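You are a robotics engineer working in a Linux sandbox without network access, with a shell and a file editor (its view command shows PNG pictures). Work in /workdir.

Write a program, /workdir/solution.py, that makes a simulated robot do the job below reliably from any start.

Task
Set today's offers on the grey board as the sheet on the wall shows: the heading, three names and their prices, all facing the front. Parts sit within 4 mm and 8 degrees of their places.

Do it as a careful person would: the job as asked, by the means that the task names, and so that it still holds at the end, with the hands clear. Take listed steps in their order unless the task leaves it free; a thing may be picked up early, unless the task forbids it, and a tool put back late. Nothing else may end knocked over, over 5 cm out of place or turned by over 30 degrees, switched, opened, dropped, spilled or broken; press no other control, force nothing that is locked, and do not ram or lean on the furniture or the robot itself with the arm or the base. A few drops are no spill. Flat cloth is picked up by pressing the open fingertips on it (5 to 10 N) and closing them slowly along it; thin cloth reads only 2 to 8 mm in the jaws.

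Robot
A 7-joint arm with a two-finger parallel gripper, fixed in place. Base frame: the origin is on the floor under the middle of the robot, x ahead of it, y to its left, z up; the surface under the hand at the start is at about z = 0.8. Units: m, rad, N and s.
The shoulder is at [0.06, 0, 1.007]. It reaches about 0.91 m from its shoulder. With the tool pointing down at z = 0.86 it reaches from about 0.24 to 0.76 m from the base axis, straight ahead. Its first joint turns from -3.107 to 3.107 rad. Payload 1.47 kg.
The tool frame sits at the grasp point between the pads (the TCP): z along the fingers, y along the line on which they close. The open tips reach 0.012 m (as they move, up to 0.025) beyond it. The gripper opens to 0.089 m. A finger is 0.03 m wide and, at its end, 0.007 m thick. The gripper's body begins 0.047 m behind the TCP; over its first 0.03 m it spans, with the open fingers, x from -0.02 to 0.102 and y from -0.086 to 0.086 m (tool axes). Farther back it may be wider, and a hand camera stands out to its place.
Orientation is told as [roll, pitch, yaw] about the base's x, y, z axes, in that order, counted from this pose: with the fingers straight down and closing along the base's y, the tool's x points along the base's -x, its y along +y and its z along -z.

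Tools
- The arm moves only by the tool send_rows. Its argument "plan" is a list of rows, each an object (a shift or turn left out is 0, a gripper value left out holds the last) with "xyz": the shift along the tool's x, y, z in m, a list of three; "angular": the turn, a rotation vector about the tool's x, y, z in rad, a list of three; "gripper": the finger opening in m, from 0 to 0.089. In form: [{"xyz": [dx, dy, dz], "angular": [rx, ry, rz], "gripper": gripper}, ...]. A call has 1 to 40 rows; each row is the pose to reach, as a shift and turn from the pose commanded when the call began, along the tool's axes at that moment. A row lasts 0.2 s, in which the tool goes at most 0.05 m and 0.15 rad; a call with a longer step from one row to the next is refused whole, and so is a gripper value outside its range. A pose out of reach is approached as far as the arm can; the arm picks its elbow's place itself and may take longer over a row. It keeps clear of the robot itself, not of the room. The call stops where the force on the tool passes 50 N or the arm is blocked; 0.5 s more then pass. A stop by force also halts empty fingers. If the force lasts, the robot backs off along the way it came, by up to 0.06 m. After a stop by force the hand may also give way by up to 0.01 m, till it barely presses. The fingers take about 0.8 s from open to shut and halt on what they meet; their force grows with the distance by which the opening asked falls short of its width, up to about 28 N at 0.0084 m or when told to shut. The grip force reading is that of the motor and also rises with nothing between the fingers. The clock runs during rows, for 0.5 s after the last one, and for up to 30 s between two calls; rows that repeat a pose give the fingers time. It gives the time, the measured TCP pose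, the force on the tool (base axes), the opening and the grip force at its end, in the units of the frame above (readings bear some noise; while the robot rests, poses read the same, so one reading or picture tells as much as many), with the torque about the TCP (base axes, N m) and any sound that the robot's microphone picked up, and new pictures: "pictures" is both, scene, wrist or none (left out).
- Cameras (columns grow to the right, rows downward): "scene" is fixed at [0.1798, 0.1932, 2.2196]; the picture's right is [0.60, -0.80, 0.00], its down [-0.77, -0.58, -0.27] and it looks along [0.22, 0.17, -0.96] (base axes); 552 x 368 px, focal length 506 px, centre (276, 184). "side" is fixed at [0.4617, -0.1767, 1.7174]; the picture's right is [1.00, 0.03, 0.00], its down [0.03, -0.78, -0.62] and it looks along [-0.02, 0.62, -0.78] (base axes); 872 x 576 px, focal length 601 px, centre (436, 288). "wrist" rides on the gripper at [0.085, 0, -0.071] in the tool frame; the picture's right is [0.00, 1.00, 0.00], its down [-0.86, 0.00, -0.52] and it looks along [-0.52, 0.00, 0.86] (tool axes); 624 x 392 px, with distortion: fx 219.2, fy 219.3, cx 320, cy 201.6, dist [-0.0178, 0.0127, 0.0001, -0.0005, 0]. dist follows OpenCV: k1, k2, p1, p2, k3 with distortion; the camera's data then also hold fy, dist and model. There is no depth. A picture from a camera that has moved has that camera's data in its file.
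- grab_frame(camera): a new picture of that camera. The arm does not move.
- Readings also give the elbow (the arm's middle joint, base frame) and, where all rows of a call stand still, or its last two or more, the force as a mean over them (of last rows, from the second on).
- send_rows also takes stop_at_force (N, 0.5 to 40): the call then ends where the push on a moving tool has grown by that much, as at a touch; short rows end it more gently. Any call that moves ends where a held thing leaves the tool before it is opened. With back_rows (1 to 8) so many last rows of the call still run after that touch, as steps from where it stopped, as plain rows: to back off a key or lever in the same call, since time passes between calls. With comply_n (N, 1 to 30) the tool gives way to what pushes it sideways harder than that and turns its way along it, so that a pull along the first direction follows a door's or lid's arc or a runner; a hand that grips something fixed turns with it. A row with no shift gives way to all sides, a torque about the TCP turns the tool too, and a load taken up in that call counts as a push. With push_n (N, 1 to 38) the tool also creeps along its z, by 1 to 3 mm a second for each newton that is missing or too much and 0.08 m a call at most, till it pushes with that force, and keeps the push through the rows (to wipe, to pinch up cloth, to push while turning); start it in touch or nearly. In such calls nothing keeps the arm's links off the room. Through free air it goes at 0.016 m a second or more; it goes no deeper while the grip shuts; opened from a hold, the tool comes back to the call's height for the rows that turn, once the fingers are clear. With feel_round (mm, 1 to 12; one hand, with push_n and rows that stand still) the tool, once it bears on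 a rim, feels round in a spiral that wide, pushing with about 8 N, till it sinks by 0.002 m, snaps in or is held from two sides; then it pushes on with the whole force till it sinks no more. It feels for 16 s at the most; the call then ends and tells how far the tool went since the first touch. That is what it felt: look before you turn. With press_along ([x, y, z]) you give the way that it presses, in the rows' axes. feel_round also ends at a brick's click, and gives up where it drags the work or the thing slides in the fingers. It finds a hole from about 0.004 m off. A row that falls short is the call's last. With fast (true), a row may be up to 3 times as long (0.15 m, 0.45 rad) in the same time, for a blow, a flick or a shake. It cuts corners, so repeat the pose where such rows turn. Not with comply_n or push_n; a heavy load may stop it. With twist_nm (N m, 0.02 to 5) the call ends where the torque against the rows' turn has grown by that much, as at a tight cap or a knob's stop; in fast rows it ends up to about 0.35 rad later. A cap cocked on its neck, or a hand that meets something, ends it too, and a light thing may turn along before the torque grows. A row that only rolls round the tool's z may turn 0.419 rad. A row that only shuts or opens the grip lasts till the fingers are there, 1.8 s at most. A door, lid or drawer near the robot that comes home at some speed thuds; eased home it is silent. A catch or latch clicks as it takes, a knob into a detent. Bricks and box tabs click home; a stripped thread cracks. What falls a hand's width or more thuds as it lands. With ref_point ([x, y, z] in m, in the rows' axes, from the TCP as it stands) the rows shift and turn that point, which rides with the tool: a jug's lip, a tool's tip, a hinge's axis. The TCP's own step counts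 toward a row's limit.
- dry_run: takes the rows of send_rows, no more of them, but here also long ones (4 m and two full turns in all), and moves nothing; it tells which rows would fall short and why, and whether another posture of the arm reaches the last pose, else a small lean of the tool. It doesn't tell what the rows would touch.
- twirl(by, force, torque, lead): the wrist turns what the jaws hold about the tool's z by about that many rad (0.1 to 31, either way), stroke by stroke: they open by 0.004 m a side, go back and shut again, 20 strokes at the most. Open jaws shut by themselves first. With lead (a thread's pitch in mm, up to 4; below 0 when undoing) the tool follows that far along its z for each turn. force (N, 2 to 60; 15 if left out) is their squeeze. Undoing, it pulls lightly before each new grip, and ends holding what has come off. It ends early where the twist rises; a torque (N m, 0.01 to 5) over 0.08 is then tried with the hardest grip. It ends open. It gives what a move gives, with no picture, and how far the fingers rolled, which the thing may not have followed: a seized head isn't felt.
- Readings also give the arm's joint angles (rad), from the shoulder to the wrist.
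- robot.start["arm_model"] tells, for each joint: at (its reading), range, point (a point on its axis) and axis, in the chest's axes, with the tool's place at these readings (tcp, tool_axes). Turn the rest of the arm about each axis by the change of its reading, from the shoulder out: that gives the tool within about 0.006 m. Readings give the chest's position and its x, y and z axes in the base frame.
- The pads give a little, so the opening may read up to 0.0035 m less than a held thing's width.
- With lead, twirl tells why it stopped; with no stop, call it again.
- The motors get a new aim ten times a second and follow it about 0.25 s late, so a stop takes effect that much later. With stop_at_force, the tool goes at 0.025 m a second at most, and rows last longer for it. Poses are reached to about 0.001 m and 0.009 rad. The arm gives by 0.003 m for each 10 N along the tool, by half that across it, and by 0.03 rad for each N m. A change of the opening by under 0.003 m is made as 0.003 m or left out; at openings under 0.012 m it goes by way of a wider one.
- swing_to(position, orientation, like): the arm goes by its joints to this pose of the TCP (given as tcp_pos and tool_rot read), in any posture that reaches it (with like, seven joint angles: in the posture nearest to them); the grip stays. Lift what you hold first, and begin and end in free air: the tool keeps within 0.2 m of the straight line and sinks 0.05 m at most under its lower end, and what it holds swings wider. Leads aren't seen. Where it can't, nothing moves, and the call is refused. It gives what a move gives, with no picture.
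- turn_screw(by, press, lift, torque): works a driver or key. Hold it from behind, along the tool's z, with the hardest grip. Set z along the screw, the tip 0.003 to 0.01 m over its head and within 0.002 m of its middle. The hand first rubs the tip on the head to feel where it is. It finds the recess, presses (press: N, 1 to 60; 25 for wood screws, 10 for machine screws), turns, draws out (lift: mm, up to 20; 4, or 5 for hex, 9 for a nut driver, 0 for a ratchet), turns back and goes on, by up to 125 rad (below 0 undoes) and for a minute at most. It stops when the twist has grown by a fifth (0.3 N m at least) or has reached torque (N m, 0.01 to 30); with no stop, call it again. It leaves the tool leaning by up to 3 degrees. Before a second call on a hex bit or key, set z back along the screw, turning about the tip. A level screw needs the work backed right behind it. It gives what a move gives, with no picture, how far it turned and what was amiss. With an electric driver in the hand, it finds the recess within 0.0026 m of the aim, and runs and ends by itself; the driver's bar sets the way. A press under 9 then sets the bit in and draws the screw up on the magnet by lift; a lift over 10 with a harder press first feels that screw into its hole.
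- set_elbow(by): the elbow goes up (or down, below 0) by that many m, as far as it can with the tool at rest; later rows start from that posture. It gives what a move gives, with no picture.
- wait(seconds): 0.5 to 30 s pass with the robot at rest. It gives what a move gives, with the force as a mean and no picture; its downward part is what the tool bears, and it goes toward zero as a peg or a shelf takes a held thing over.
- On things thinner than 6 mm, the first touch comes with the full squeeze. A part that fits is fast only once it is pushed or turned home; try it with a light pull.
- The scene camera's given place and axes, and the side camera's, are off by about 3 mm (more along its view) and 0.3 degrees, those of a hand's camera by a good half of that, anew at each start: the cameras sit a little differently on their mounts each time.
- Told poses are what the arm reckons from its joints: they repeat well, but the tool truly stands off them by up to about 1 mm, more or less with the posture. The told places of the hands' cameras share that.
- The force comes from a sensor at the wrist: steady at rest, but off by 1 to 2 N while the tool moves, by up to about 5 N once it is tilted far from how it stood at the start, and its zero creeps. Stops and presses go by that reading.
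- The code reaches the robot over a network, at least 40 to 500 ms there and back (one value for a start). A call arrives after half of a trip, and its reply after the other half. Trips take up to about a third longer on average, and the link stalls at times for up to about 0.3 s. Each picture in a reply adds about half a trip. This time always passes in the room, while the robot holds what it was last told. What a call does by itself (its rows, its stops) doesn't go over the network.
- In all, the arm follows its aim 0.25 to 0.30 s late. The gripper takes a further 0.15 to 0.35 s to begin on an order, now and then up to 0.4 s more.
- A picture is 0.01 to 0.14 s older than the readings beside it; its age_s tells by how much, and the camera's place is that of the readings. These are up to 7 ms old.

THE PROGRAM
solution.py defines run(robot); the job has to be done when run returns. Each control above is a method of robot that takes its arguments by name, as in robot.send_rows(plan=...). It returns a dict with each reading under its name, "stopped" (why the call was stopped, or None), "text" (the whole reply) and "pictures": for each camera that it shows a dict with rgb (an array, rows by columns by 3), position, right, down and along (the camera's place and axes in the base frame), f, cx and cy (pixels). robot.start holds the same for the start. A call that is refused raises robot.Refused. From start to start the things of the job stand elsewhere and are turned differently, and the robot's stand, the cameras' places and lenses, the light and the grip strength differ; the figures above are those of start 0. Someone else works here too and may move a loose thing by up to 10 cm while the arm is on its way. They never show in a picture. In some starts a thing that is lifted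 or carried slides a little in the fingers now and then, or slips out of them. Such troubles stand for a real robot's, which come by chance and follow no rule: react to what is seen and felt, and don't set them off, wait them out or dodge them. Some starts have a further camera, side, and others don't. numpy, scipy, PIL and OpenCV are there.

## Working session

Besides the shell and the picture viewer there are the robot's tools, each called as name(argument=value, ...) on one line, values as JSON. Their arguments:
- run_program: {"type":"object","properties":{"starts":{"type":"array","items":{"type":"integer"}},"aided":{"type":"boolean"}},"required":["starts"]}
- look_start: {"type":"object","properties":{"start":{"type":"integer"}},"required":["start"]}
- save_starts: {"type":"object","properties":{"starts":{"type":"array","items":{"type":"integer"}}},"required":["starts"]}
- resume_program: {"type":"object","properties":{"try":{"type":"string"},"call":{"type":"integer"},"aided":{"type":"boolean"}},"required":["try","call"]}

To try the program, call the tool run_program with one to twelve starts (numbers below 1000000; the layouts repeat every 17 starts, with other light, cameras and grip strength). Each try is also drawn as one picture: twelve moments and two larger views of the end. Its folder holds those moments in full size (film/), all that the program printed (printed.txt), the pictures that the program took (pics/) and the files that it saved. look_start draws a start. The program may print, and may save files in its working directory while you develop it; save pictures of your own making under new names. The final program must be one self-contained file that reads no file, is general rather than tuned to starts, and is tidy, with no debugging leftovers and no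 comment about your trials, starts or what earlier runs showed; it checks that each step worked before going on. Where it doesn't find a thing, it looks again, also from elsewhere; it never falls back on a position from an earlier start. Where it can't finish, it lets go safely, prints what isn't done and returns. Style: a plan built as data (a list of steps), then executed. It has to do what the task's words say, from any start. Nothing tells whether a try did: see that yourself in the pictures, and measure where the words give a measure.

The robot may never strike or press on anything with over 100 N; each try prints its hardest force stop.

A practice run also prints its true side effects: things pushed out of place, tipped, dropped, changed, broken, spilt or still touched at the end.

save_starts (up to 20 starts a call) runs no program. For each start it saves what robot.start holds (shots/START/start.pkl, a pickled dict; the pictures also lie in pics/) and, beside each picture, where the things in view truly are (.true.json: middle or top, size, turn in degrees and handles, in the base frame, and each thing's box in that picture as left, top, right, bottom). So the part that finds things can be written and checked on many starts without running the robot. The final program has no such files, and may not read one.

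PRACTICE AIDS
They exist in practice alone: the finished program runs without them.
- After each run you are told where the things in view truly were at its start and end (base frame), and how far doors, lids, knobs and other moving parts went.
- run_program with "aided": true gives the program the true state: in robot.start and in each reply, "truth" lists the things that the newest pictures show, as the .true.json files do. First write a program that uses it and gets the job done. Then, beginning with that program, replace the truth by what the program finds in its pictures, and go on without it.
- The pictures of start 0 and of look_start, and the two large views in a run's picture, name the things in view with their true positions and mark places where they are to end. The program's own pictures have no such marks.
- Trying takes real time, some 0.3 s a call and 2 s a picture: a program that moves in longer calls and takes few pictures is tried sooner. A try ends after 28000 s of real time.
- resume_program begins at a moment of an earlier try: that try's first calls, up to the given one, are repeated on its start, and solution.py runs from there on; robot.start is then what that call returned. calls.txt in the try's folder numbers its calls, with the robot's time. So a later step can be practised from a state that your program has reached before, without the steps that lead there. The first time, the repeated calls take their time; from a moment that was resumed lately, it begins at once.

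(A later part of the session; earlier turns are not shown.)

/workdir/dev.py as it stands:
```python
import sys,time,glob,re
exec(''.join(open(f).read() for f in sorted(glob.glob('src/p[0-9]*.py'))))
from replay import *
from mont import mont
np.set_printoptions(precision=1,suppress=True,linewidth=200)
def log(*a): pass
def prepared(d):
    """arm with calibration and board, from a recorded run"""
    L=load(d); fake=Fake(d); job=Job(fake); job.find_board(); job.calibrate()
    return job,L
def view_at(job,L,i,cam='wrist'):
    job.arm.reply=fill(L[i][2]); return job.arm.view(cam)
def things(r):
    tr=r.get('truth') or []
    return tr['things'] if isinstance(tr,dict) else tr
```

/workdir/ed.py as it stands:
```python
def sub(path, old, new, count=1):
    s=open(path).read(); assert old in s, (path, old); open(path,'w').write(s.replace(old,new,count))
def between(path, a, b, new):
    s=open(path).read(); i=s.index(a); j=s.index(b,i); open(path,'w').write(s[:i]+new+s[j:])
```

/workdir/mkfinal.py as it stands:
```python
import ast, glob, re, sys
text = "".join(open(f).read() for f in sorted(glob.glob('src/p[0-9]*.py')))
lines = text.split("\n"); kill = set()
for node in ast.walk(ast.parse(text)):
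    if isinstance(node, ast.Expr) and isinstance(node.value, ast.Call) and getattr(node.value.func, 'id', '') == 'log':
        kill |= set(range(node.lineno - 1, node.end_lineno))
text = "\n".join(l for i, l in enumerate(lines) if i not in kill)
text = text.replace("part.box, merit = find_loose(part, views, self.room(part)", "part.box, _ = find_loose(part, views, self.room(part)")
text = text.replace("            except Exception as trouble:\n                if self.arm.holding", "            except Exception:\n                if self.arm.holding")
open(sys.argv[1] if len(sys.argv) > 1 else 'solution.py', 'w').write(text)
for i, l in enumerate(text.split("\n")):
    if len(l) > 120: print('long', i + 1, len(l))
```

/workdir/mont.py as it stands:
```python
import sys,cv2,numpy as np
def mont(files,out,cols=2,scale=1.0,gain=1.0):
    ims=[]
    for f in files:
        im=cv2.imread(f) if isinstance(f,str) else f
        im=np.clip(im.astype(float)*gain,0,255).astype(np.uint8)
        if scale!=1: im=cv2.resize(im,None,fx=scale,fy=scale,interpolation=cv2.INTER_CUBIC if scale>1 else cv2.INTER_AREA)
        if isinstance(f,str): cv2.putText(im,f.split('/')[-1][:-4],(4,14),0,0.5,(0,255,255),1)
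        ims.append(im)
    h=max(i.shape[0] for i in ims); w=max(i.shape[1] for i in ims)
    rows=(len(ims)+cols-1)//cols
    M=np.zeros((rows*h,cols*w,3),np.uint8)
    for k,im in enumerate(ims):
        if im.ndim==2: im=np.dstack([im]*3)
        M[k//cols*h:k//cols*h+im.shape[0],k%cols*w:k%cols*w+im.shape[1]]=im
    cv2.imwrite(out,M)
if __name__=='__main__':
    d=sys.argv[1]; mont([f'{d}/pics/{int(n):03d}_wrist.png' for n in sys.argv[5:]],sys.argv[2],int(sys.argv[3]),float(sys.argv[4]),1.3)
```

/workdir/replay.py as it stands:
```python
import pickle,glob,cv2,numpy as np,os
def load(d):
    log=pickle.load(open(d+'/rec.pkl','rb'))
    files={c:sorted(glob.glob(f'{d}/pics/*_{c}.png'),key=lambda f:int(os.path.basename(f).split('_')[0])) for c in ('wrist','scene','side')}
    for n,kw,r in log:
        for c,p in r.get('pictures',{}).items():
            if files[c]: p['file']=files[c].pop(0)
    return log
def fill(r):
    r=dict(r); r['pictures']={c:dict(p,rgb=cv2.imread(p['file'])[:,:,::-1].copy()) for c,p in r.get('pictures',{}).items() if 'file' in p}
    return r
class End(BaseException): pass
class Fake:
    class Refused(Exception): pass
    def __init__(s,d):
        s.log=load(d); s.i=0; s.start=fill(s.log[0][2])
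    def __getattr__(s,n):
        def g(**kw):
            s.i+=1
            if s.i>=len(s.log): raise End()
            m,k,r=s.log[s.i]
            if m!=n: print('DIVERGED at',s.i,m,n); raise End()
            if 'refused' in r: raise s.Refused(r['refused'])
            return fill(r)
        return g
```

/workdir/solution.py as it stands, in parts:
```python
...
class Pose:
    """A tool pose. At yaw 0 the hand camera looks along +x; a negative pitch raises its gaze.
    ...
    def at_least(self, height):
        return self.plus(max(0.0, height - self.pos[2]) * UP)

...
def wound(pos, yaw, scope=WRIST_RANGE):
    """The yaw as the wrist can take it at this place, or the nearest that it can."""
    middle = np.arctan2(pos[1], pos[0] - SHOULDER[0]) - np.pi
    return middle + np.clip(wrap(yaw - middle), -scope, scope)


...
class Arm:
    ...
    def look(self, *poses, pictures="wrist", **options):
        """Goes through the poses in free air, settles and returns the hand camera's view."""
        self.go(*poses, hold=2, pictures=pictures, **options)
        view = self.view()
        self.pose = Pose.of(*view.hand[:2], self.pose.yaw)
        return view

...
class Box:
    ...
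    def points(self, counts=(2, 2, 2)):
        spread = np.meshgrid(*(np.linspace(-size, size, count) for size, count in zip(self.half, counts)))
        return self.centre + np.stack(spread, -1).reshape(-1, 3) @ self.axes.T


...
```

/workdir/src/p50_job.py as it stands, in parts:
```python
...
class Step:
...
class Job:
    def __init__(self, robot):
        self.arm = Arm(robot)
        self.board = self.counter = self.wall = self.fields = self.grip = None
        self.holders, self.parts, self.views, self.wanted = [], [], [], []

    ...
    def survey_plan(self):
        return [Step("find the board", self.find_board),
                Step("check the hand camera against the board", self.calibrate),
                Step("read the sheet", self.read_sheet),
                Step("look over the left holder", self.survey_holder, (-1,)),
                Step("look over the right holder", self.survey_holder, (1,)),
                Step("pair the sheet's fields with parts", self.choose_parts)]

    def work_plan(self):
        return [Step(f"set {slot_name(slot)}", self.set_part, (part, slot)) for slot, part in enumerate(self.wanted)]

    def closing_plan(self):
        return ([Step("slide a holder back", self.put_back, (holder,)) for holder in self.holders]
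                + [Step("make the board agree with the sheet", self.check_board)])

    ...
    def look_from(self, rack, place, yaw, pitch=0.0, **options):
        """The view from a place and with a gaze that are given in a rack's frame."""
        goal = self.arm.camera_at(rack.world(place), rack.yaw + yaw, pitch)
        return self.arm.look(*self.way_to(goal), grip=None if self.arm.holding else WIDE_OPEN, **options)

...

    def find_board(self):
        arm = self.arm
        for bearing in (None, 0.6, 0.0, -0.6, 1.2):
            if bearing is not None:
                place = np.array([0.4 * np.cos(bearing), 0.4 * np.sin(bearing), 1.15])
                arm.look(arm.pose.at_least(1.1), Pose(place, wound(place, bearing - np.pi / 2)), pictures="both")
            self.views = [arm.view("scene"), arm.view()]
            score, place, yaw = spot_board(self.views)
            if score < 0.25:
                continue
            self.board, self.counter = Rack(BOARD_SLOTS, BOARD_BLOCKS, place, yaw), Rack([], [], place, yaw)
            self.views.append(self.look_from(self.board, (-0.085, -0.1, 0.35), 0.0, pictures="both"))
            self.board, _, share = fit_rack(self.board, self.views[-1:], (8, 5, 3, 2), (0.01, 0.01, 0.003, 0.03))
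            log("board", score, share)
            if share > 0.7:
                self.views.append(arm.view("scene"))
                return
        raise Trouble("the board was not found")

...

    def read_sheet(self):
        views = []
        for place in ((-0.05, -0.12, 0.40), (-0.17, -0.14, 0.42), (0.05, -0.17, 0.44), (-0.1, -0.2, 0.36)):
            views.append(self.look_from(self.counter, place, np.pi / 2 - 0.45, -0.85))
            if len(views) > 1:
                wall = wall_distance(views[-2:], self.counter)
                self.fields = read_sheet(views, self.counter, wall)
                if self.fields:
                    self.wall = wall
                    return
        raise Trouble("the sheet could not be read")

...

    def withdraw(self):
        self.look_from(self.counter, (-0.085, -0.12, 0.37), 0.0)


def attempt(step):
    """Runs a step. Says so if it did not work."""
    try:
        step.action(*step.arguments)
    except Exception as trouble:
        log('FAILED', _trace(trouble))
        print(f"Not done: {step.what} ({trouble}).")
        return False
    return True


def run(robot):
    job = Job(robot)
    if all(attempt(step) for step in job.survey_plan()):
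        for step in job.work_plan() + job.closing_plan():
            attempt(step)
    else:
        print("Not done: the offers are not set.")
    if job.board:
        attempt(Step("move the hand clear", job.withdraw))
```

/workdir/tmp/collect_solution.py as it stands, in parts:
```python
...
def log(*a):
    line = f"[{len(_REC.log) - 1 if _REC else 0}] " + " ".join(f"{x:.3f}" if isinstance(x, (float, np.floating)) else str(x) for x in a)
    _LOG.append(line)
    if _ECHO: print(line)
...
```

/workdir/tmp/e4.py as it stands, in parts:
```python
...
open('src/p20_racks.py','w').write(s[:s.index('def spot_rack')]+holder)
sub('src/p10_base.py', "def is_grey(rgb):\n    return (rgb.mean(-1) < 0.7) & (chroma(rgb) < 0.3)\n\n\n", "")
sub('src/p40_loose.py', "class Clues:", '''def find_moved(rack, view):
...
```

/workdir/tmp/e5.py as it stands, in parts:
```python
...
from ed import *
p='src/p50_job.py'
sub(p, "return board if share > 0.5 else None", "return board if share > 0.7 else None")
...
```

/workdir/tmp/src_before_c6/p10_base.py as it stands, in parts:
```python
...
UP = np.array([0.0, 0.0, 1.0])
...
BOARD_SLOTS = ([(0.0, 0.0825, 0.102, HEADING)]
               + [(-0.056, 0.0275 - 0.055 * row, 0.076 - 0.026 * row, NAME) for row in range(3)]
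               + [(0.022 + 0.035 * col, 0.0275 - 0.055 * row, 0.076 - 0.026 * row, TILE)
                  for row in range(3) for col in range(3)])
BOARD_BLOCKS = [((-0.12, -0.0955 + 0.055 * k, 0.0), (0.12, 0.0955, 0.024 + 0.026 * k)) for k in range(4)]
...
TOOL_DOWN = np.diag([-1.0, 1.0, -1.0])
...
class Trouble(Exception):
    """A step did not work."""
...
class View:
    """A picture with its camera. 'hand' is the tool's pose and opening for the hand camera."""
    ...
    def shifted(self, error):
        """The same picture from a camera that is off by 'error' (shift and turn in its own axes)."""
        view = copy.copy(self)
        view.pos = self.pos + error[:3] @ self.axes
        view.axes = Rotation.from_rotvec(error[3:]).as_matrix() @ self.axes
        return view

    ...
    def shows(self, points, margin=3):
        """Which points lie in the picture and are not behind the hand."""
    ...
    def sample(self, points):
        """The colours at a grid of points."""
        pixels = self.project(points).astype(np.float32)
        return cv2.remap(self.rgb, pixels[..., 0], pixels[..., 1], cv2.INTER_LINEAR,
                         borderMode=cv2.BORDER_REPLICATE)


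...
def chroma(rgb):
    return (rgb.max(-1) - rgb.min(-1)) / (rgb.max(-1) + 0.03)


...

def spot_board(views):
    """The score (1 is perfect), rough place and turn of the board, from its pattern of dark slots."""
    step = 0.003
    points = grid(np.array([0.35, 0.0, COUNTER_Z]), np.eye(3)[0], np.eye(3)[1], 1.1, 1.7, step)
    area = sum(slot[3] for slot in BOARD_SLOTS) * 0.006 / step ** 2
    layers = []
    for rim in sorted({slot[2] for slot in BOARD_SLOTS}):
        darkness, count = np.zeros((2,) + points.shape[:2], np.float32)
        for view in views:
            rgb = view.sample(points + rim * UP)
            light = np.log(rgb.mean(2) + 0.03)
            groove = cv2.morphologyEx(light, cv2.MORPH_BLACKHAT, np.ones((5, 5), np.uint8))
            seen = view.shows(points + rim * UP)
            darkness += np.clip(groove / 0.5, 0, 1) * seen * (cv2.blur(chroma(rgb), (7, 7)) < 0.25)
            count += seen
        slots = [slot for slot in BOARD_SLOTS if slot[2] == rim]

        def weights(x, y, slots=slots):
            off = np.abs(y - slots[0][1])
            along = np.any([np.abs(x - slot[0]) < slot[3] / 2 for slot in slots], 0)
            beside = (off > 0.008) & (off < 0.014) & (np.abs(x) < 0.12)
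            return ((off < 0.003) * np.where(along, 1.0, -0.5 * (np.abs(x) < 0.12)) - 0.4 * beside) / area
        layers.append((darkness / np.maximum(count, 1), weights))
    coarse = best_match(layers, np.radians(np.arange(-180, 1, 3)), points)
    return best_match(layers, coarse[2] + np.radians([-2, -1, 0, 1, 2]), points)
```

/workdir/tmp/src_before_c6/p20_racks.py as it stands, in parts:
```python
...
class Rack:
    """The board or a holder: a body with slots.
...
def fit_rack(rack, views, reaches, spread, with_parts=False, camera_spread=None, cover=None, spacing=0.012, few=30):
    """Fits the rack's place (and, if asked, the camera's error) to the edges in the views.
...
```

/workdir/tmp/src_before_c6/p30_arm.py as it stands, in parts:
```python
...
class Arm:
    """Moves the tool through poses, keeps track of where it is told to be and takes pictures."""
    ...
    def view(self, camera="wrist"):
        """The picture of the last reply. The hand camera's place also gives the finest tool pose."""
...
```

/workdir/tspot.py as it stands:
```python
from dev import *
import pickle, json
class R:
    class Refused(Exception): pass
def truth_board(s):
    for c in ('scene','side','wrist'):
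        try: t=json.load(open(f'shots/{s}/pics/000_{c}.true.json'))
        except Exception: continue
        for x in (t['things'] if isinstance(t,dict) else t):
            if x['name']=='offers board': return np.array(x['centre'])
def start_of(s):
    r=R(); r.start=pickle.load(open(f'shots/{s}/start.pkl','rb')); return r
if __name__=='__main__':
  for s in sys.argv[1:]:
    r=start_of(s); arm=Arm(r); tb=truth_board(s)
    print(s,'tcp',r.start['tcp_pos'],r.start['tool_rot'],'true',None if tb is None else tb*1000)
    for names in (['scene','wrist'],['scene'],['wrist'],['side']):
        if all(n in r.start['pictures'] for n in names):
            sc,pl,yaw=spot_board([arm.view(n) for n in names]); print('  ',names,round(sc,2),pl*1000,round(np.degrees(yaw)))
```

View /workdir/tmp/a.png

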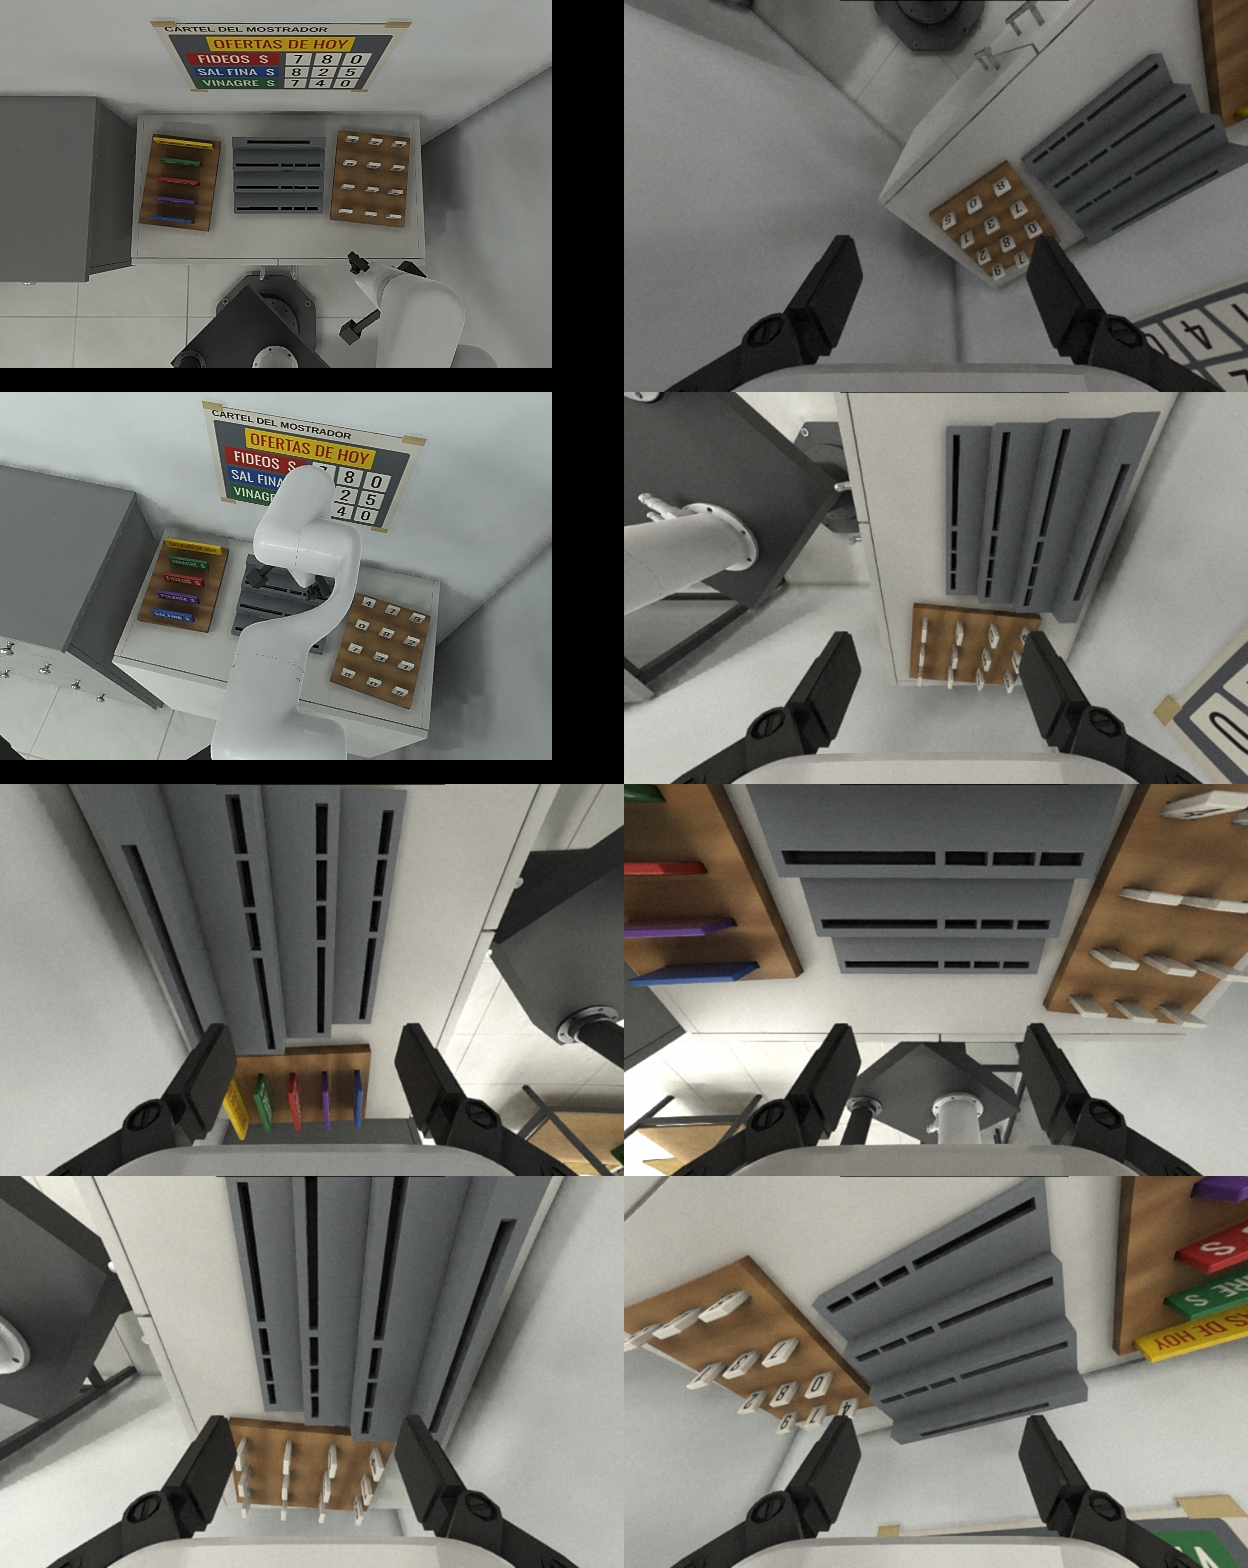

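```bash
cd /workdir && cat runs/018_start211/pics/004_wrist.json | tr -d '\n ' ; echo; cat > tcal.py <<'E'
from dev import *
import json, os
MOUNT=None
def pic(f):
    j=json.load(open(f[:-4]+'.json')); j['rgb']=cv2.imread(f)[:,:,::-1].copy(); return j
def wrist_views(d,n=99):
    fs=sorted(glob.glob(d+'/pics/*_wrist.png'))[:n]; out=[]
    for k,f in enumerate(fs):
        v=View(pic(f))
        ca=np.array([[0,1,0],[-0.857,0,-0.515],[-0.515,0,0.857]]); ca=Rotation.from_matrix(ca).as_matrix()
        if k==0: ca=v.axes@TOOL_DOWN
        if k==0: CA=ca
        axes=v.axes.T@CA
        v.hand=(v.pos-axes@[0.085,0,-0.071],axes,0.089); out.append(v)
    return out
if __name__=='__main__':
    V=wrist_views(sys.argv[1],6)
    sc,pl,yaw=spot_board(V[:1]); b=Rack(BOARD_SLOTS,BOARD_BLOCKS,pl,yaw); print(sc,pl*1000,np.degrees(yaw))
    b,_,sh=fit_rack(b,V[1:2],(8,5,3,2),(0.01,0.01,0.003,0.03)); print('first',sh,b.origin*1000,np.degrees(b.yaw))
    for v in V[2:6]:
        f,_,sh=fit_rack(b,[v],(12,8,5,3,2),(0.01,0.01,0.003,0.03)); print(' single',round(sh,2),f.origin*1000,np.degrees(f.yaw))
    for reaches in ((5,3,2,2),(8,5,3,2,2),(12,8,5,3,2,2)):
        f,e,sh=fit_rack(b,V[2:6]+V[4:5],reaches,(0.01,0.01,0.001,0.03),camera_spread=(0.003,)*3+(0.004,)*3)
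        print(reaches,round(sh,2),f.origin*1000,np.degrees(f.yaw),e*1000)
E
python3 tcal.py runs/018_start211; grep -h " cal " runs/01[4-7]*/log.txt | cut -c1-130
```

```text
{"position":[0.4333,0.3286,1.0469],"right":[-0.7056,-0.7086,-0.0004],"down":[-0.6071,0.6041,0.5162],"along":[-0.3656,0.3645,-0.8565],"f":219.2,"cx":320.0,"cy":201.6,"fy":219.3,"dist":[-0.0178,0.0127,0.0001,-0.0005,0],"model":"radial","age_s":0.039}
1.000218391418457 [401. 393. 800.] -45.0
first 0.9903614457831326 [398.2 392.3 796.8] -44.91594881408296
 single 0.99 [398.5 401.5 796.8] -45.05117812446236
 single 1.0 [394.1 397.4 796.6] -44.97612015187536
 single 0.99 [397.9 393.  797.1] -45.009979958060725
 single 1.0 [402.4 395.4 798.3] -44.905595239765425
(5, 3, 2, 2) 0.64 [398.4 394.4 798.6] -45.15948502449808 [ 0.9  0.7 -1.5 -3.  -1.2 -3.6]
(8, 5, 3, 2, 2) 0.99 [398.2 397.3 799.6] -44.92392982720924 [ 2.5 -0.2 -3.5 -3.9 -2.8  0.1]
(12, 8, 5, 3, 2, 2) 0.99 [398.2 397.3 799.6] -44.92403912036501 [ 2.5 -0.2 -3.5 -3.9 -2.8  0.1]
[6] cal 0.993 [0.469 0.397 0.799] -45.181 [ 0.958 -1.289 -1.343 -0.696 -0.973 -3.05 ]
[6] cal 0.991 [0.504 0.434 0.799] -44.942 [ 0.277  0.075  1.13   2.519 -6.427  1.604]
[6] cal 0.995 [0.504 0.362 0.799] -44.946 [ 0.177 -1.101  0.943  1.336 -1.59  -0.947]
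[6] cal 0.988 [0.469 0.258 0.8  ] -44.919 [-0.956  0.13   2.989  1.155 -4.474  3.265]
[6] cal 0.984 [0.574 0.292 0.8  ] -44.884 [-1.075 -0.82   0.371  0.308 -0.2    3.52 ]
[6] cal 0.990 [0.469 0.256 0.799] -44.988 [-1.316  0.334  1.982 -0.475 -2.142  2.055]
[6] cal 0.987 [0.434 0.292 0.799] -45.015 [ 0.816 -0.855 -3.082  0.092 -2.526  1.828]
[6] cal 0.994 [0.398 0.397 0.799] -45.025 [-0.255 -0.701 -1.321  1.587 -3.58  -3.864]
[6] cal 0.991 [0.469 0.398 0.8  ] -44.819 [ 2.081 -1.956 -2.872  0.547 -2.523  2.379]
[7] cal 0.991 [0.574 0.362 0.8  ] -44.841 [-1.523  2.084 -0.729  0.011 -3.932  6.025]
[6] cal 0.989 [0.504 0.363 0.799] -45.066 [-1.524  0.928 -0.193  2.201 -0.315  1.873]
[6] cal 0.985 [0.468 0.399 0.8  ] -45.192 [-0.353  0.693 -1.893 -0.465 -4.769 -5.381]
[6] cal 0.988 [0.502 0.434 0.799] -44.834 [ 1.606 -0.419 -3.448  0.993 -3.831  2.248]
[6] cal 0.988 [0.468 0.397 0.8  ] -45.170 [-1.134  0.746  1.937  0.058 -2.367 -1.876]
[6] cal 0.986 [0.469 0.326 0.8  ] -44.845 [-0.584  0.934  4.47  -0.58  -3.303  4.686]
[6] cal 0.991 [0.503 0.222 0.8  ] -44.819 [ 1.136  1.277  0.216  1.488 -0.949  3.441]
[6] cal 0.995 [0.398 0.397 0.8  ] -45.001 [-1.453 -1.587  3.27   2.857 -2.362 -1.946]
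[6] cal 0.989 [0.573 0.364 0.8  ] -45.011 [-1.064  0.837 -0.262  2.157 -2.752  1.451]
[6] cal 0.992 [0.503 0.363 0.802] -44.759 [ 0.7    0.896  4.932  2.159 -0.642 -0.249]
[6] cal 0.992 [0.398 0.397 0.799] -44.912 [ 1.001  0.213  3.5    2.553 -3.454  0.47 ]
[6] cal 0.990 [0.433 0.363 0.8  ] -45.029 [ 0.639  1.9   -1.237  0.367  0.511 -1.605]
[6] cal 0.990 [0.503 0.222 0.8  ] -44.759 [ 1.019  1.166  0.384  1.533 -1.567  4.314]
[6] cal 0.992 [0.468 0.258 0.801] -44.908 [ 0.521  0.194 -0.279  2.296 -0.768  0.234]
[6] cal 0.981 [0.433 0.292 0.799] -44.923 [-0.503  1.555 -2.515 -0.821  2.477  4.238]
[6] cal 0.991 [0.433 0.363 0.8  ] -45.042 [ 0.774  1.748 -1.094  0.287  0.987 -1.571]
[6] cal 0.990 [0.504 0.221 0.8  ] -44.954 [ 1.211  1.488  0.243  0.472 -0.046  1.277]
[6] cal 0.990 [0.504 0.363 0.801] -45.058 [ 0.385 -0.674  0.697  1.616 -0.861 -0.354]
[6] cal 0.990 [0.573 0.364 0.799] -45.009 [-1.117  0.696 -0.134  2.301 -2.988  1.367]
```

save_starts(starts=[300,301,302,303,304,305,306,307,308,309,310,311,312,313,314,315,316,317,318,319])

```text
shots/300: start.pkl, pics/000_scene.true.json, pics/000_wrist.true.json, pics/000_side.true.json
shots/301: start.pkl, pics/000_scene.true.json, pics/000_wrist.true.json, pics/000_side.true.json
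shots/302: start.pkl, pics/000_scene.true.json, pics/000_wrist.true.json, pics/000_side.true.json
shots/303: start.pkl, pics/000_scene.true.json, pics/000_wrist.true.json, pics/000_side.true.json
shots/304: start.pkl, pics/000_scene.true.json, pics/000_wrist.true.json, pics/000_side.true.json
shots/305: start.pkl, pics/000_scene.true.json, pics/000_wrist.true.json, pics/000_side.true.json
shots/306: start.pkl, pics/000_scene.true.json, pics/000_wrist.true.json, pics/000_side.true.json
shots/307: start.pkl, pics/000_scene.true.json, pics/000_wrist.true.json, pics/000_side.true.json
shots/308: start.pkl, pics/000_scene.true.json, pics/000_wrist.true.json, pics/000_side.true.json
shots/309: start.pkl, pics/000_scene.true.json, pics/000_wrist.true.json, pics/000_side.true.json
shots/310: start.pkl, pics/000_scene.true.json, pics/000_wrist.true.json, pics/000_side.true.json
shots/311: start.pkl, pics/000_scene.true.json, pics/000_wrist.true.json, pics/000_side.true.json
shots/312: start.pkl, pics/000_scene.true.json, pics/000_wrist.true.json, pics/000_side.true.json
shots/313: start.pkl, pics/000_scene.true.json, pics/000_wrist.true.json, pics/000_side.true.json
shots/314: start.pkl, pics/000_scene.true.json, pics/000_wrist.true.json, pics/000_side.true.json
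shots/315: start.pkl, pics/000_scene.true.json, pics/000_wrist.true.json, pics/000_side.true.json
shots/316: start.pkl, pics/000_scene.true.json, pics/000_wrist.true.json, pics/000_side.true.json
shots/317: start.pkl, pics/000_scene.true.json, pics/000_wrist.true.json, pics/000_side.true.json
shots/318: start.pkl, pics/000_scene.true.json, pics/000_wrist.true.json, pics/000_side.true.json
shots/319: start.pkl, pics/000_scene.true.json, pics/000_wrist.true.json, pics/000_side.true.json
```

save_starts(starts=[320,321,322,323,324,325,326,327,328,329,330,331,332,333,334,335,336,337,338,339])

```text
shots/320: start.pkl, pics/000_scene.true.json, pics/000_wrist.true.json, pics/000_side.true.json
shots/321: start.pkl, pics/000_scene.true.json, pics/000_wrist.true.json, pics/000_side.true.json
shots/322: start.pkl, pics/000_scene.true.json, pics/000_wrist.true.json, pics/000_side.true.json
shots/323: start.pkl, pics/000_scene.true.json, pics/000_wrist.true.json, pics/000_side.true.json
shots/324: start.pkl, pics/000_scene.true.json, pics/000_wrist.true.json, pics/000_side.true.json
shots/325: start.pkl, pics/000_scene.true.json, pics/000_wrist.true.json, pics/000_side.true.json
shots/326: start.pkl, pics/000_scene.true.json, pics/000_wrist.true.json, pics/000_side.true.json
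shots/327: start.pkl, pics/000_scene.true.json, pics/000_wrist.true.json, pics/000_side.true.json
shots/328: start.pkl, pics/000_scene.true.json, pics/000_wrist.true.json, pics/000_side.true.json
shots/329: start.pkl, pics/000_scene.true.json, pics/000_wrist.true.json, pics/000_side.true.json
shots/330: start.pkl, pics/000_scene.true.json, pics/000_wrist.true.json, pics/000_side.true.json
shots/331: start.pkl, pics/000_scene.true.json, pics/000_wrist.true.json, pics/000_side.true.json
shots/332: start.pkl, pics/000_scene.true.json, pics/000_wrist.true.json, pics/000_side.true.json
shots/333: start.pkl, pics/000_scene.true.json, pics/000_wrist.true.json, pics/000_side.true.json
shots/334: start.pkl, pics/000_scene.true.json, pics/000_wrist.true.json, pics/000_side.true.json
shots/335: start.pkl, pics/000_scene.true.json, pics/000_wrist.true.json, pics/000_side.true.json
shots/336: start.pkl, pics/000_scene.true.json, pics/000_wrist.true.json, pics/000_side.true.json
shots/337: start.pkl, pics/000_scene.true.json, pics/000_wrist.true.json, pics/000_side.true.json
shots/338: start.pkl, pics/000_scene.true.json, pics/000_wrist.true.json, pics/000_side.true.json
shots/339: start.pkl, pics/000_scene.true.json, pics/000_wrist.true.json, pics/000_side.true.json
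```

```bash
cd /workdir && cat > tspot2.py <<'E'
from tspot import *
import os
lay={}
for s in os.listdir('shots'):
    t=truth_board(s)
    if t is not None: lay[int(s)%17]=t
for s in sorted(map(int,os.listdir('shots'))):
    r=start_of(s); arm=Arm(r); tb=lay.get(s%17); o=f'{s}'
    for n in ('wrist','scene'):
        sc,pl,yaw=spot_board([arm.view(n)]); o+=f' {n[0]}{sc:.2f}/{np.linalg.norm((pl-tb)[:2])*1000:.0f}/{np.degrees(yaw)+45:.0f}'
    print(o,end=' | ',flush=True)
E
timeout 570 python3 tspot2.py; echo; grep -h " scores " runs/01[4-7]*/log.txt | sed 's/.*\] \[//; s/\]//' | python3 -c "
import sys; print('pairing minima',sorted(min(map(float,l.split())) for l in sys.stdin)[:8])"; grep -hE " (holder -?1|fronts|board) " runs/01[4-7]*/log.txt | awk '{k=$2; v=($2=="board")?$4:($2=="fronts")?$3:0; if(k=="holder"){gsub(/[][]/,""); v=($4>$5)?$4:$5}; print k,v}' | sort -k1,1 -k2,2n | awk '{c[$1]++; if(c[$1]<=4) print}' | tr '\n' ';'
```

```text
0 w1.02/1/0 s0.89/2/0 | 1 w0.75/6/0 s0.98/7/0 | 2 w0.97/1/0 s0.94/4/0 | 3 w0.94/1/0 s0.52/7/0 | 4 w0.95/7/0 s0.95/4/0 | 5 w0.95/1/0 s0.64/5/0 | 6 w0.96/1/0 s0.24/364/0 | 7 w0.79/1/0 s0.87/8/0 | 8 w0.76/4/0 s0.99/7/0 | 9 w0.94/6/0 s0.96/4/0 | 10 w0.95/4/0 s0.99/10/0 | 11 w1.00/2/0 s0.55/7/0 | 12 w0.96/1/0 s0.96/6/0 | 13 w0.97/1/0 s0.57/1/0 | 14 w1.00/5/0 s0.95/4/0 | 15 w0.92/5/0 s0.98/5/0 | 16 w0.37/4/0 s0.91/3/0 | 202 w0.96/2/0 s0.94/10/0 | 211 w1.00/6/0 s0.32/8/0 | 300 w0.93/2/0 s0.98/4/0 | 301 w0.96/2/0 s0.98/4/0 | 302 w0.98/3/0 s0.23/101/0 | 303 w0.96/3/0 s0.94/8/0 | 304 w0.70/5/0 s0.99/1/0 | 305 w0.81/2/0 s0.99/4/0 | 306 w0.97/2/0 s0.93/14/0 | 307 w0.90/1/0 s0.96/1/0 | 308 w0.99/4/0 s0.80/2/0 | 309 w0.95/4/0 s0.68/11/0 | 310 w0.85/4/0 s0.93/5/0 | 311 w0.90/4/0 s0.97/2/0 | 312 w0.92/4/0 s0.99/1/0 | 313 w1.00/3/0 s0.97/4/0 | 314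 w0.81/5/0 s0.94/9/0 | 315 w0.86/10/0 s0.99/2/0 | 316 w0.92/1/0 s0.97/6/0 | 317 w0.99/4/0 s0.95/2/0 | 318 w0.96/2/0 s0.28/362/0 | 319 w0.99/3/0 s0.46/70/0 | 320 w0.87/8/0 s0.99/1/0 | 321 w1.00/2/0 s0.28/356/0 | 322 w1.00/2/0 s0.99/4/0 | 323 w0.95/5/0 s0.98/13/0 | 324 w0.83/4/0 s0.96/2/0 | 325 w0.96/4/0 s0.94/1/0 | 326 w0.96/1/0 s0.34/75/0 | 327 w0.99/4/0 s0.94/6/0 | 328 w0.85/4/0 s0.97/2/0 | 329 w0.86/2/0 s0.98/5/0 | 330 w0.99/4/0 s0.50/3/0 | 331 w0.53/37/0 s0.97/4/0 | 332 w0.98/6/0 s0.97/4/0 | 333 w1.02/2/0 s0.26/35/0 | 334 w0.87/2/0 s0.40/33/0 | 335 w0.84/8/0 s0.96/9/0 | 336 w0.77/8/0 s1.01/8/0 | 337 w0.95/3/0 s1.00/6/0 | 338 w0.95/3/0 s0.98/4/0 | 339 w0.78/3/0 s0.98/2/0 | 
pairing minima [0.912, 0.927, 0.931, 0.931, 0.932, 0.932, 0.932, 0.933]
BELIEF 0;BELIEF 0;BELIEF 0;BELIEF 0;TROUBLE 0;TROUBLE 0;TROUBLE 0;TROUBLE 0;board 0.973;board 0.976;board 0.978;board 0.978;fronts 0.926;fronts 0.931;fronts 0.934;fronts 0.938;holder 0.865;holder 0.889;holder 0.895;holder 0.895;
```

```bash
cd /workdir && python3 - <<'E'
from ed import sub, between
p='src/p10_base.py'
sub(p,'def spot_board(views):','def spot_board(view):')
between(p,'        darkness, count = np.zeros((2,) + points.shape[:2], np.float32)\n        for view in views:\n            rgb = view.sample(points + rim','        slots = [slot for slot in BOARD_SLOTS if slot[2] == rim]',
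'''        rgb = view.sample(points + rim * UP)
        groove = cv2.morphologyEx(np.log(rgb.mean(2) + 0.03), cv2.MORPH_BLACKHAT, np.ones((5, 5), np.uint8))
        grey = view.shows(points + rim * UP) & (cv2.blur(chroma(rgb), (7, 7)) < 0.25)
''')
sub(p,'layers.append((darkness / np.maximum(count, 1), weights))','layers.append((np.clip(groove / 0.5, 0, 1) * grey, weights))')
p='src/p50_job.py'
sub(p,'''    def __init__(self, robot):
        self.arm = Arm(robot)
''','''    def __init__(self, arm):
        self.arm = arm
''')
between(p,'    def find_board(self):','    def read_sheet(self):','''    def overview(self):
        """Goes high over the board, clear of everything, and returns the hand camera's view."""
        return self.look_from(self.counter, (-0.085, -0.1, 0.35), 0.0, pictures="both")

    def find_board(self):
        arm = self.arm
        for bearing in (None, 0.6, 0.2, 1.0):
            way = []
            if bearing is not None:
                place = np.array([0.35 * np.cos(bearing), 0.35 * np.sin(bearing), 1.15])
                way = [arm.pose.at_least(1.1), Pose(place, wound(place, bearing - np.pi / 2))]
            self.views = [arm.look(*way, pictures="both"), arm.view("scene")]
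            score, place, yaw = max(map(spot_board, self.views), key=lambda found: found[0])
            if score < 0.65:
                continue
            self.counter = Rack([], [], place, yaw)
            top = self.overview()
            rough = Rack(BOARD_SLOTS, BOARD_BLOCKS, *spot_board(top)[1:])
            self.board, _, share = fit_rack(rough, [top], (8, 5, 3, 2), (0.01, 0.01, 0.003, 0.03))
            log("board", score, share)
            if share > 0.7:
                self.views += [top, arm.view("scene")]
                return
        raise Trouble("the board was not found")

    def calibrate(self):
        """Finds how the hand camera sits on its mount from views of the board from four sides."""
        views = [self.look_from(self.board, *station) for station in (
            ((0.07, -0.02, 0.25), -np.pi), ((0.0, 0.03, 0.26), -np.pi / 2), ((-0.07, -0.02, 0.25), 0.0),
            ((-0.06, -0.14, 0.24), np.pi / 2 - 0.45, -0.3))]
        fits = [fit_rack(self.board, views + views[2:3], reaches, (0.01, 0.01, 0.001, 0.03),
                         camera_spread=(0.003,) * 3 + (0.004,) * 3)
                for reaches in ((8, 5, 3, 2, 2), (16, 12, 8, 5, 3, 2, 2))]
        board, error, share = max(fits, key=lambda fit: fit[2])
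        log("cal", share, board.origin, np.degrees(board.yaw), error * 1000)
        if share < 0.85:
            raise Trouble("the views of the board do not agree")
        self.arm.camera_error += error
        self.board, self.counter = board, Rack([], [], board.origin, board.yaw)

''')
between(p,'    def withdraw(self):','def attempt(step):','\n')
s=open(p).read().replace('\n\n\n\ndef attempt','\n\n\ndef attempt'); open(p,'w').write(s)
sub(p,'''print(f"Not done: {step.what} ({trouble}).")''','''print(f"Could not {step.what}: {trouble}.")''')
s=open(p).read(); s=s[:s.index('def run(robot):')]+'''def run(robot):
    arm = Arm(robot)
    for _ in range(3):
        job = Job(arm)
        surveyed = all(attempt(step) for step in job.survey_plan())
        if surveyed:
            for step in job.work_plan() + job.closing_plan():
                attempt(step)
        if job.counter:
            attempt(Step("move the hand clear", job.overview))
        if surveyed:
            return
    print("Not done: the offers are not set.")
'''
open(p,'w').write(s)
E
python3 mkfinal.py && python3 unused.py; sed -n '/def check_board/,/^def attempt/p' solution.py | tail -8; cat > tcal2.py <<'E'
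from tcal import *
rng=np.random.default_rng(1)
for d in sorted(glob.glob('runs/018_*')):
    if d.endswith('202'): continue
    V0=wrist_views(d,6); o=d[-3:]; ref=None
    for trial in range(4):
        inj=rng.normal(0,[0.002]*3+[0.004]*3)*(trial>0)
        V=[v.shifted(inj) for v in V0]
        sc,pl,yaw=spot_board(V[1]); b=Rack(BOARD_SLOTS,BOARD_BLOCKS,pl,yaw)
        b,_,s1=fit_rack(b,V[1:2],(8,5,3,2),(0.01,0.01,0.003,0.03))
        fits=[fit_rack(b,V[2:6]+V[4:5],r,(0.01,0.01,0.001,0.03),camera_spread=(0.003,)*3+(0.004,)*3) for r in ((8,5,3,2,2),(16,12,8,5,3,2,2))]
        f,e,sh=max(fits,key=lambda f:f[2])
        if ref is None: ref=f.origin
        o+=f' | {sc:.2f} {s1:.2f} {fits[0][2]:.2f}/{fits[1][2]:.2f} d{np.linalg.norm(f.origin-ref)*1000:.1f}'
    print(o,flush=True)
E
timeout 560 python3 tcal2.py
```

```text
def run
undefined set()
            if part.rack is self.board:
                part.lose(self.board.rim(slot))
            attempt(Step(f"set {slot_name(slot)} anew", self.set_part, (part, slot)))
        if faults and (faults := self.faults()):
            raise Trouble("not right: " + ", ".join(map(slot_name, faults)))


def attempt(step):
200 | 0.99 0.99 0.99/0.99 d0.0 | 0.99 0.99 0.99/0.99 d0.0 | 0.98 0.99 0.99/0.99 d0.1 | 0.99 1.00 0.99/0.99 d0.1
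201 | 0.99 0.97 0.00/0.00 d0.0 | 1.01 0.97 0.00/0.00 d3.2 | 0.93 0.97 0.00/0.00 d3.3 | 0.96 0.97 0.00/0.00 d1.7
203 | 0.97 0.99 0.99/0.99 d0.0 | 0.98 0.99 0.99/0.99 d0.6 | 1.00 0.99 0.99/0.99 d0.4 | 0.99 0.99 0.99/0.99 d1.0
204 | 0.98 0.99 0.99/0.99 d0.0 | 0.99 0.99 0.99/0.99 d0.1 | 0.99 0.99 0.99/0.99 d0.2 | 0.98 0.99 0.99/0.99 d0.1
205 | 1.01 1.00 0.99/0.99 d0.0 | 0.99 0.99 0.99/0.99 d0.1 | 1.00 1.00 0.99/0.99 d0.1 | 1.01 0.99 0.99/0.99 d0.2
206 | 1.01 1.00 1.00/1.00 d0.0 | 1.00 0.99 1.00/1.00 d0.2 | 1.01 0.99 1.00/1.00 d0.1 | 1.00 0.99 1.00/1.00 d0.2
207 | 0.98 1.00 0.99/0.99 d0.0 | 1.01 1.00 0.99/0.99 d0.1 | 1.01 1.00 0.99/0.99 d0.6 | 1.01 1.00 0.99/0.99 d0.1
208 | 0.99 0.99 0.99/0.99 d0.0 | 1.00 0.99 0.99/0.99 d0.1 | 1.00 0.99 0.99/0.99 d0.8 | 1.00 0.99 0.99/0.99 d0.3
209 | 0.97 0.99 0.99/0.99 d0.0 | 0.97 0.99 0.99/0.99 d0.5 | 0.96 0.99 0.99/0.99 d0.4 | 0.98 0.99 0.99/0.99 d0.1
210 | 1.00 1.00 0.99/0.99 d0.0 | 1.00 1.00 0.99/0.99 d0.1 | 1.01 1.00 0.99/0.99 d0.1 | 0.99 1.00 0.99/0.99 d0.4
211 | 0.98 0.99 0.99/0.99 d0.0 | 0.98 0.99 0.99/0.99 d0.2 | 0.92 0.99 0.99/0.99 d0.2 | 0.97 0.99 0.99/0.99 d0.3
```

```bash
cd /workdir && head -9 runs/018_start201/calls.txt | tr '\n' ';'; echo; python3 - <<'E'
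from tcal import *
for f,v in zip(sorted(glob.glob('runs/018_start201/pics/*_wrist.png')),wrist_views('runs/018_start201',8)): print(f[-13:],v.pos*1000,v.axes[2]*10)
print(sorted(glob.glob('runs/018_start201/pics/*.png'))[:14])
E
```

```text
1 6.1 s send_rows;2 8.4 s send_rows;3 13.4 s send_rows;4 16.6 s send_rows;5 23.1 s send_rows;6 28.5 s send_rows;7 30.3 s send_rows;8 34.5 s send_rows;9 38.8 s send_rows;
000_wrist.png [  39.6  434.9 1234.4] [ 5.2 -0.  -8.6]
001_wrist.png [ 314.7  436.5 1150.2] [ 3.6 -3.7 -8.6]
002_wrist.png [ 282.1  296.8 1219.2] [ 2.9 -4.3 -8.6]
003_wrist.png [ 341.9  407.  1150.3] [ 3.6 -3.7 -8.6]
004_wrist.png [ 401.    85.3 1219.2] [ 0.  -5.2 -8.5]
005_wrist.png [ 269.1  388.2 1152.3] [ 3.6 -3.6 -8.6]
008_wrist.png [ 431.7  332.8 1047.7] [-3.6  3.6 -8.6]
009_wrist.png [ 417.7  416.2 1056.7] [-3.7 -3.6 -8.6]
['runs/018_start201/pics/000_scene.png', 'runs/018_start201/pics/000_side.png', 'runs/018_start201/pics/000_wrist.png', 'runs/018_start201/pics/001_scene.png', 'runs/018_start201/pics/001_wrist.png', 'runs/018_start201/pics/002_scene.png', 'runs/018_start201/pics/002_wrist.png', 'runs/018_start201/pics/003_scene.png', 'runs/018_start201/pics/003_wrist.png', 'runs/018_start201/pics/004_scene.png', 'runs/018_start201/pics/004_wrist.png', 'runs/018_start201/pics/005_scene.png', 'runs/018_start201/pics/005_wrist.png', 'runs/018_start201/pics/008_wrist.png']
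```

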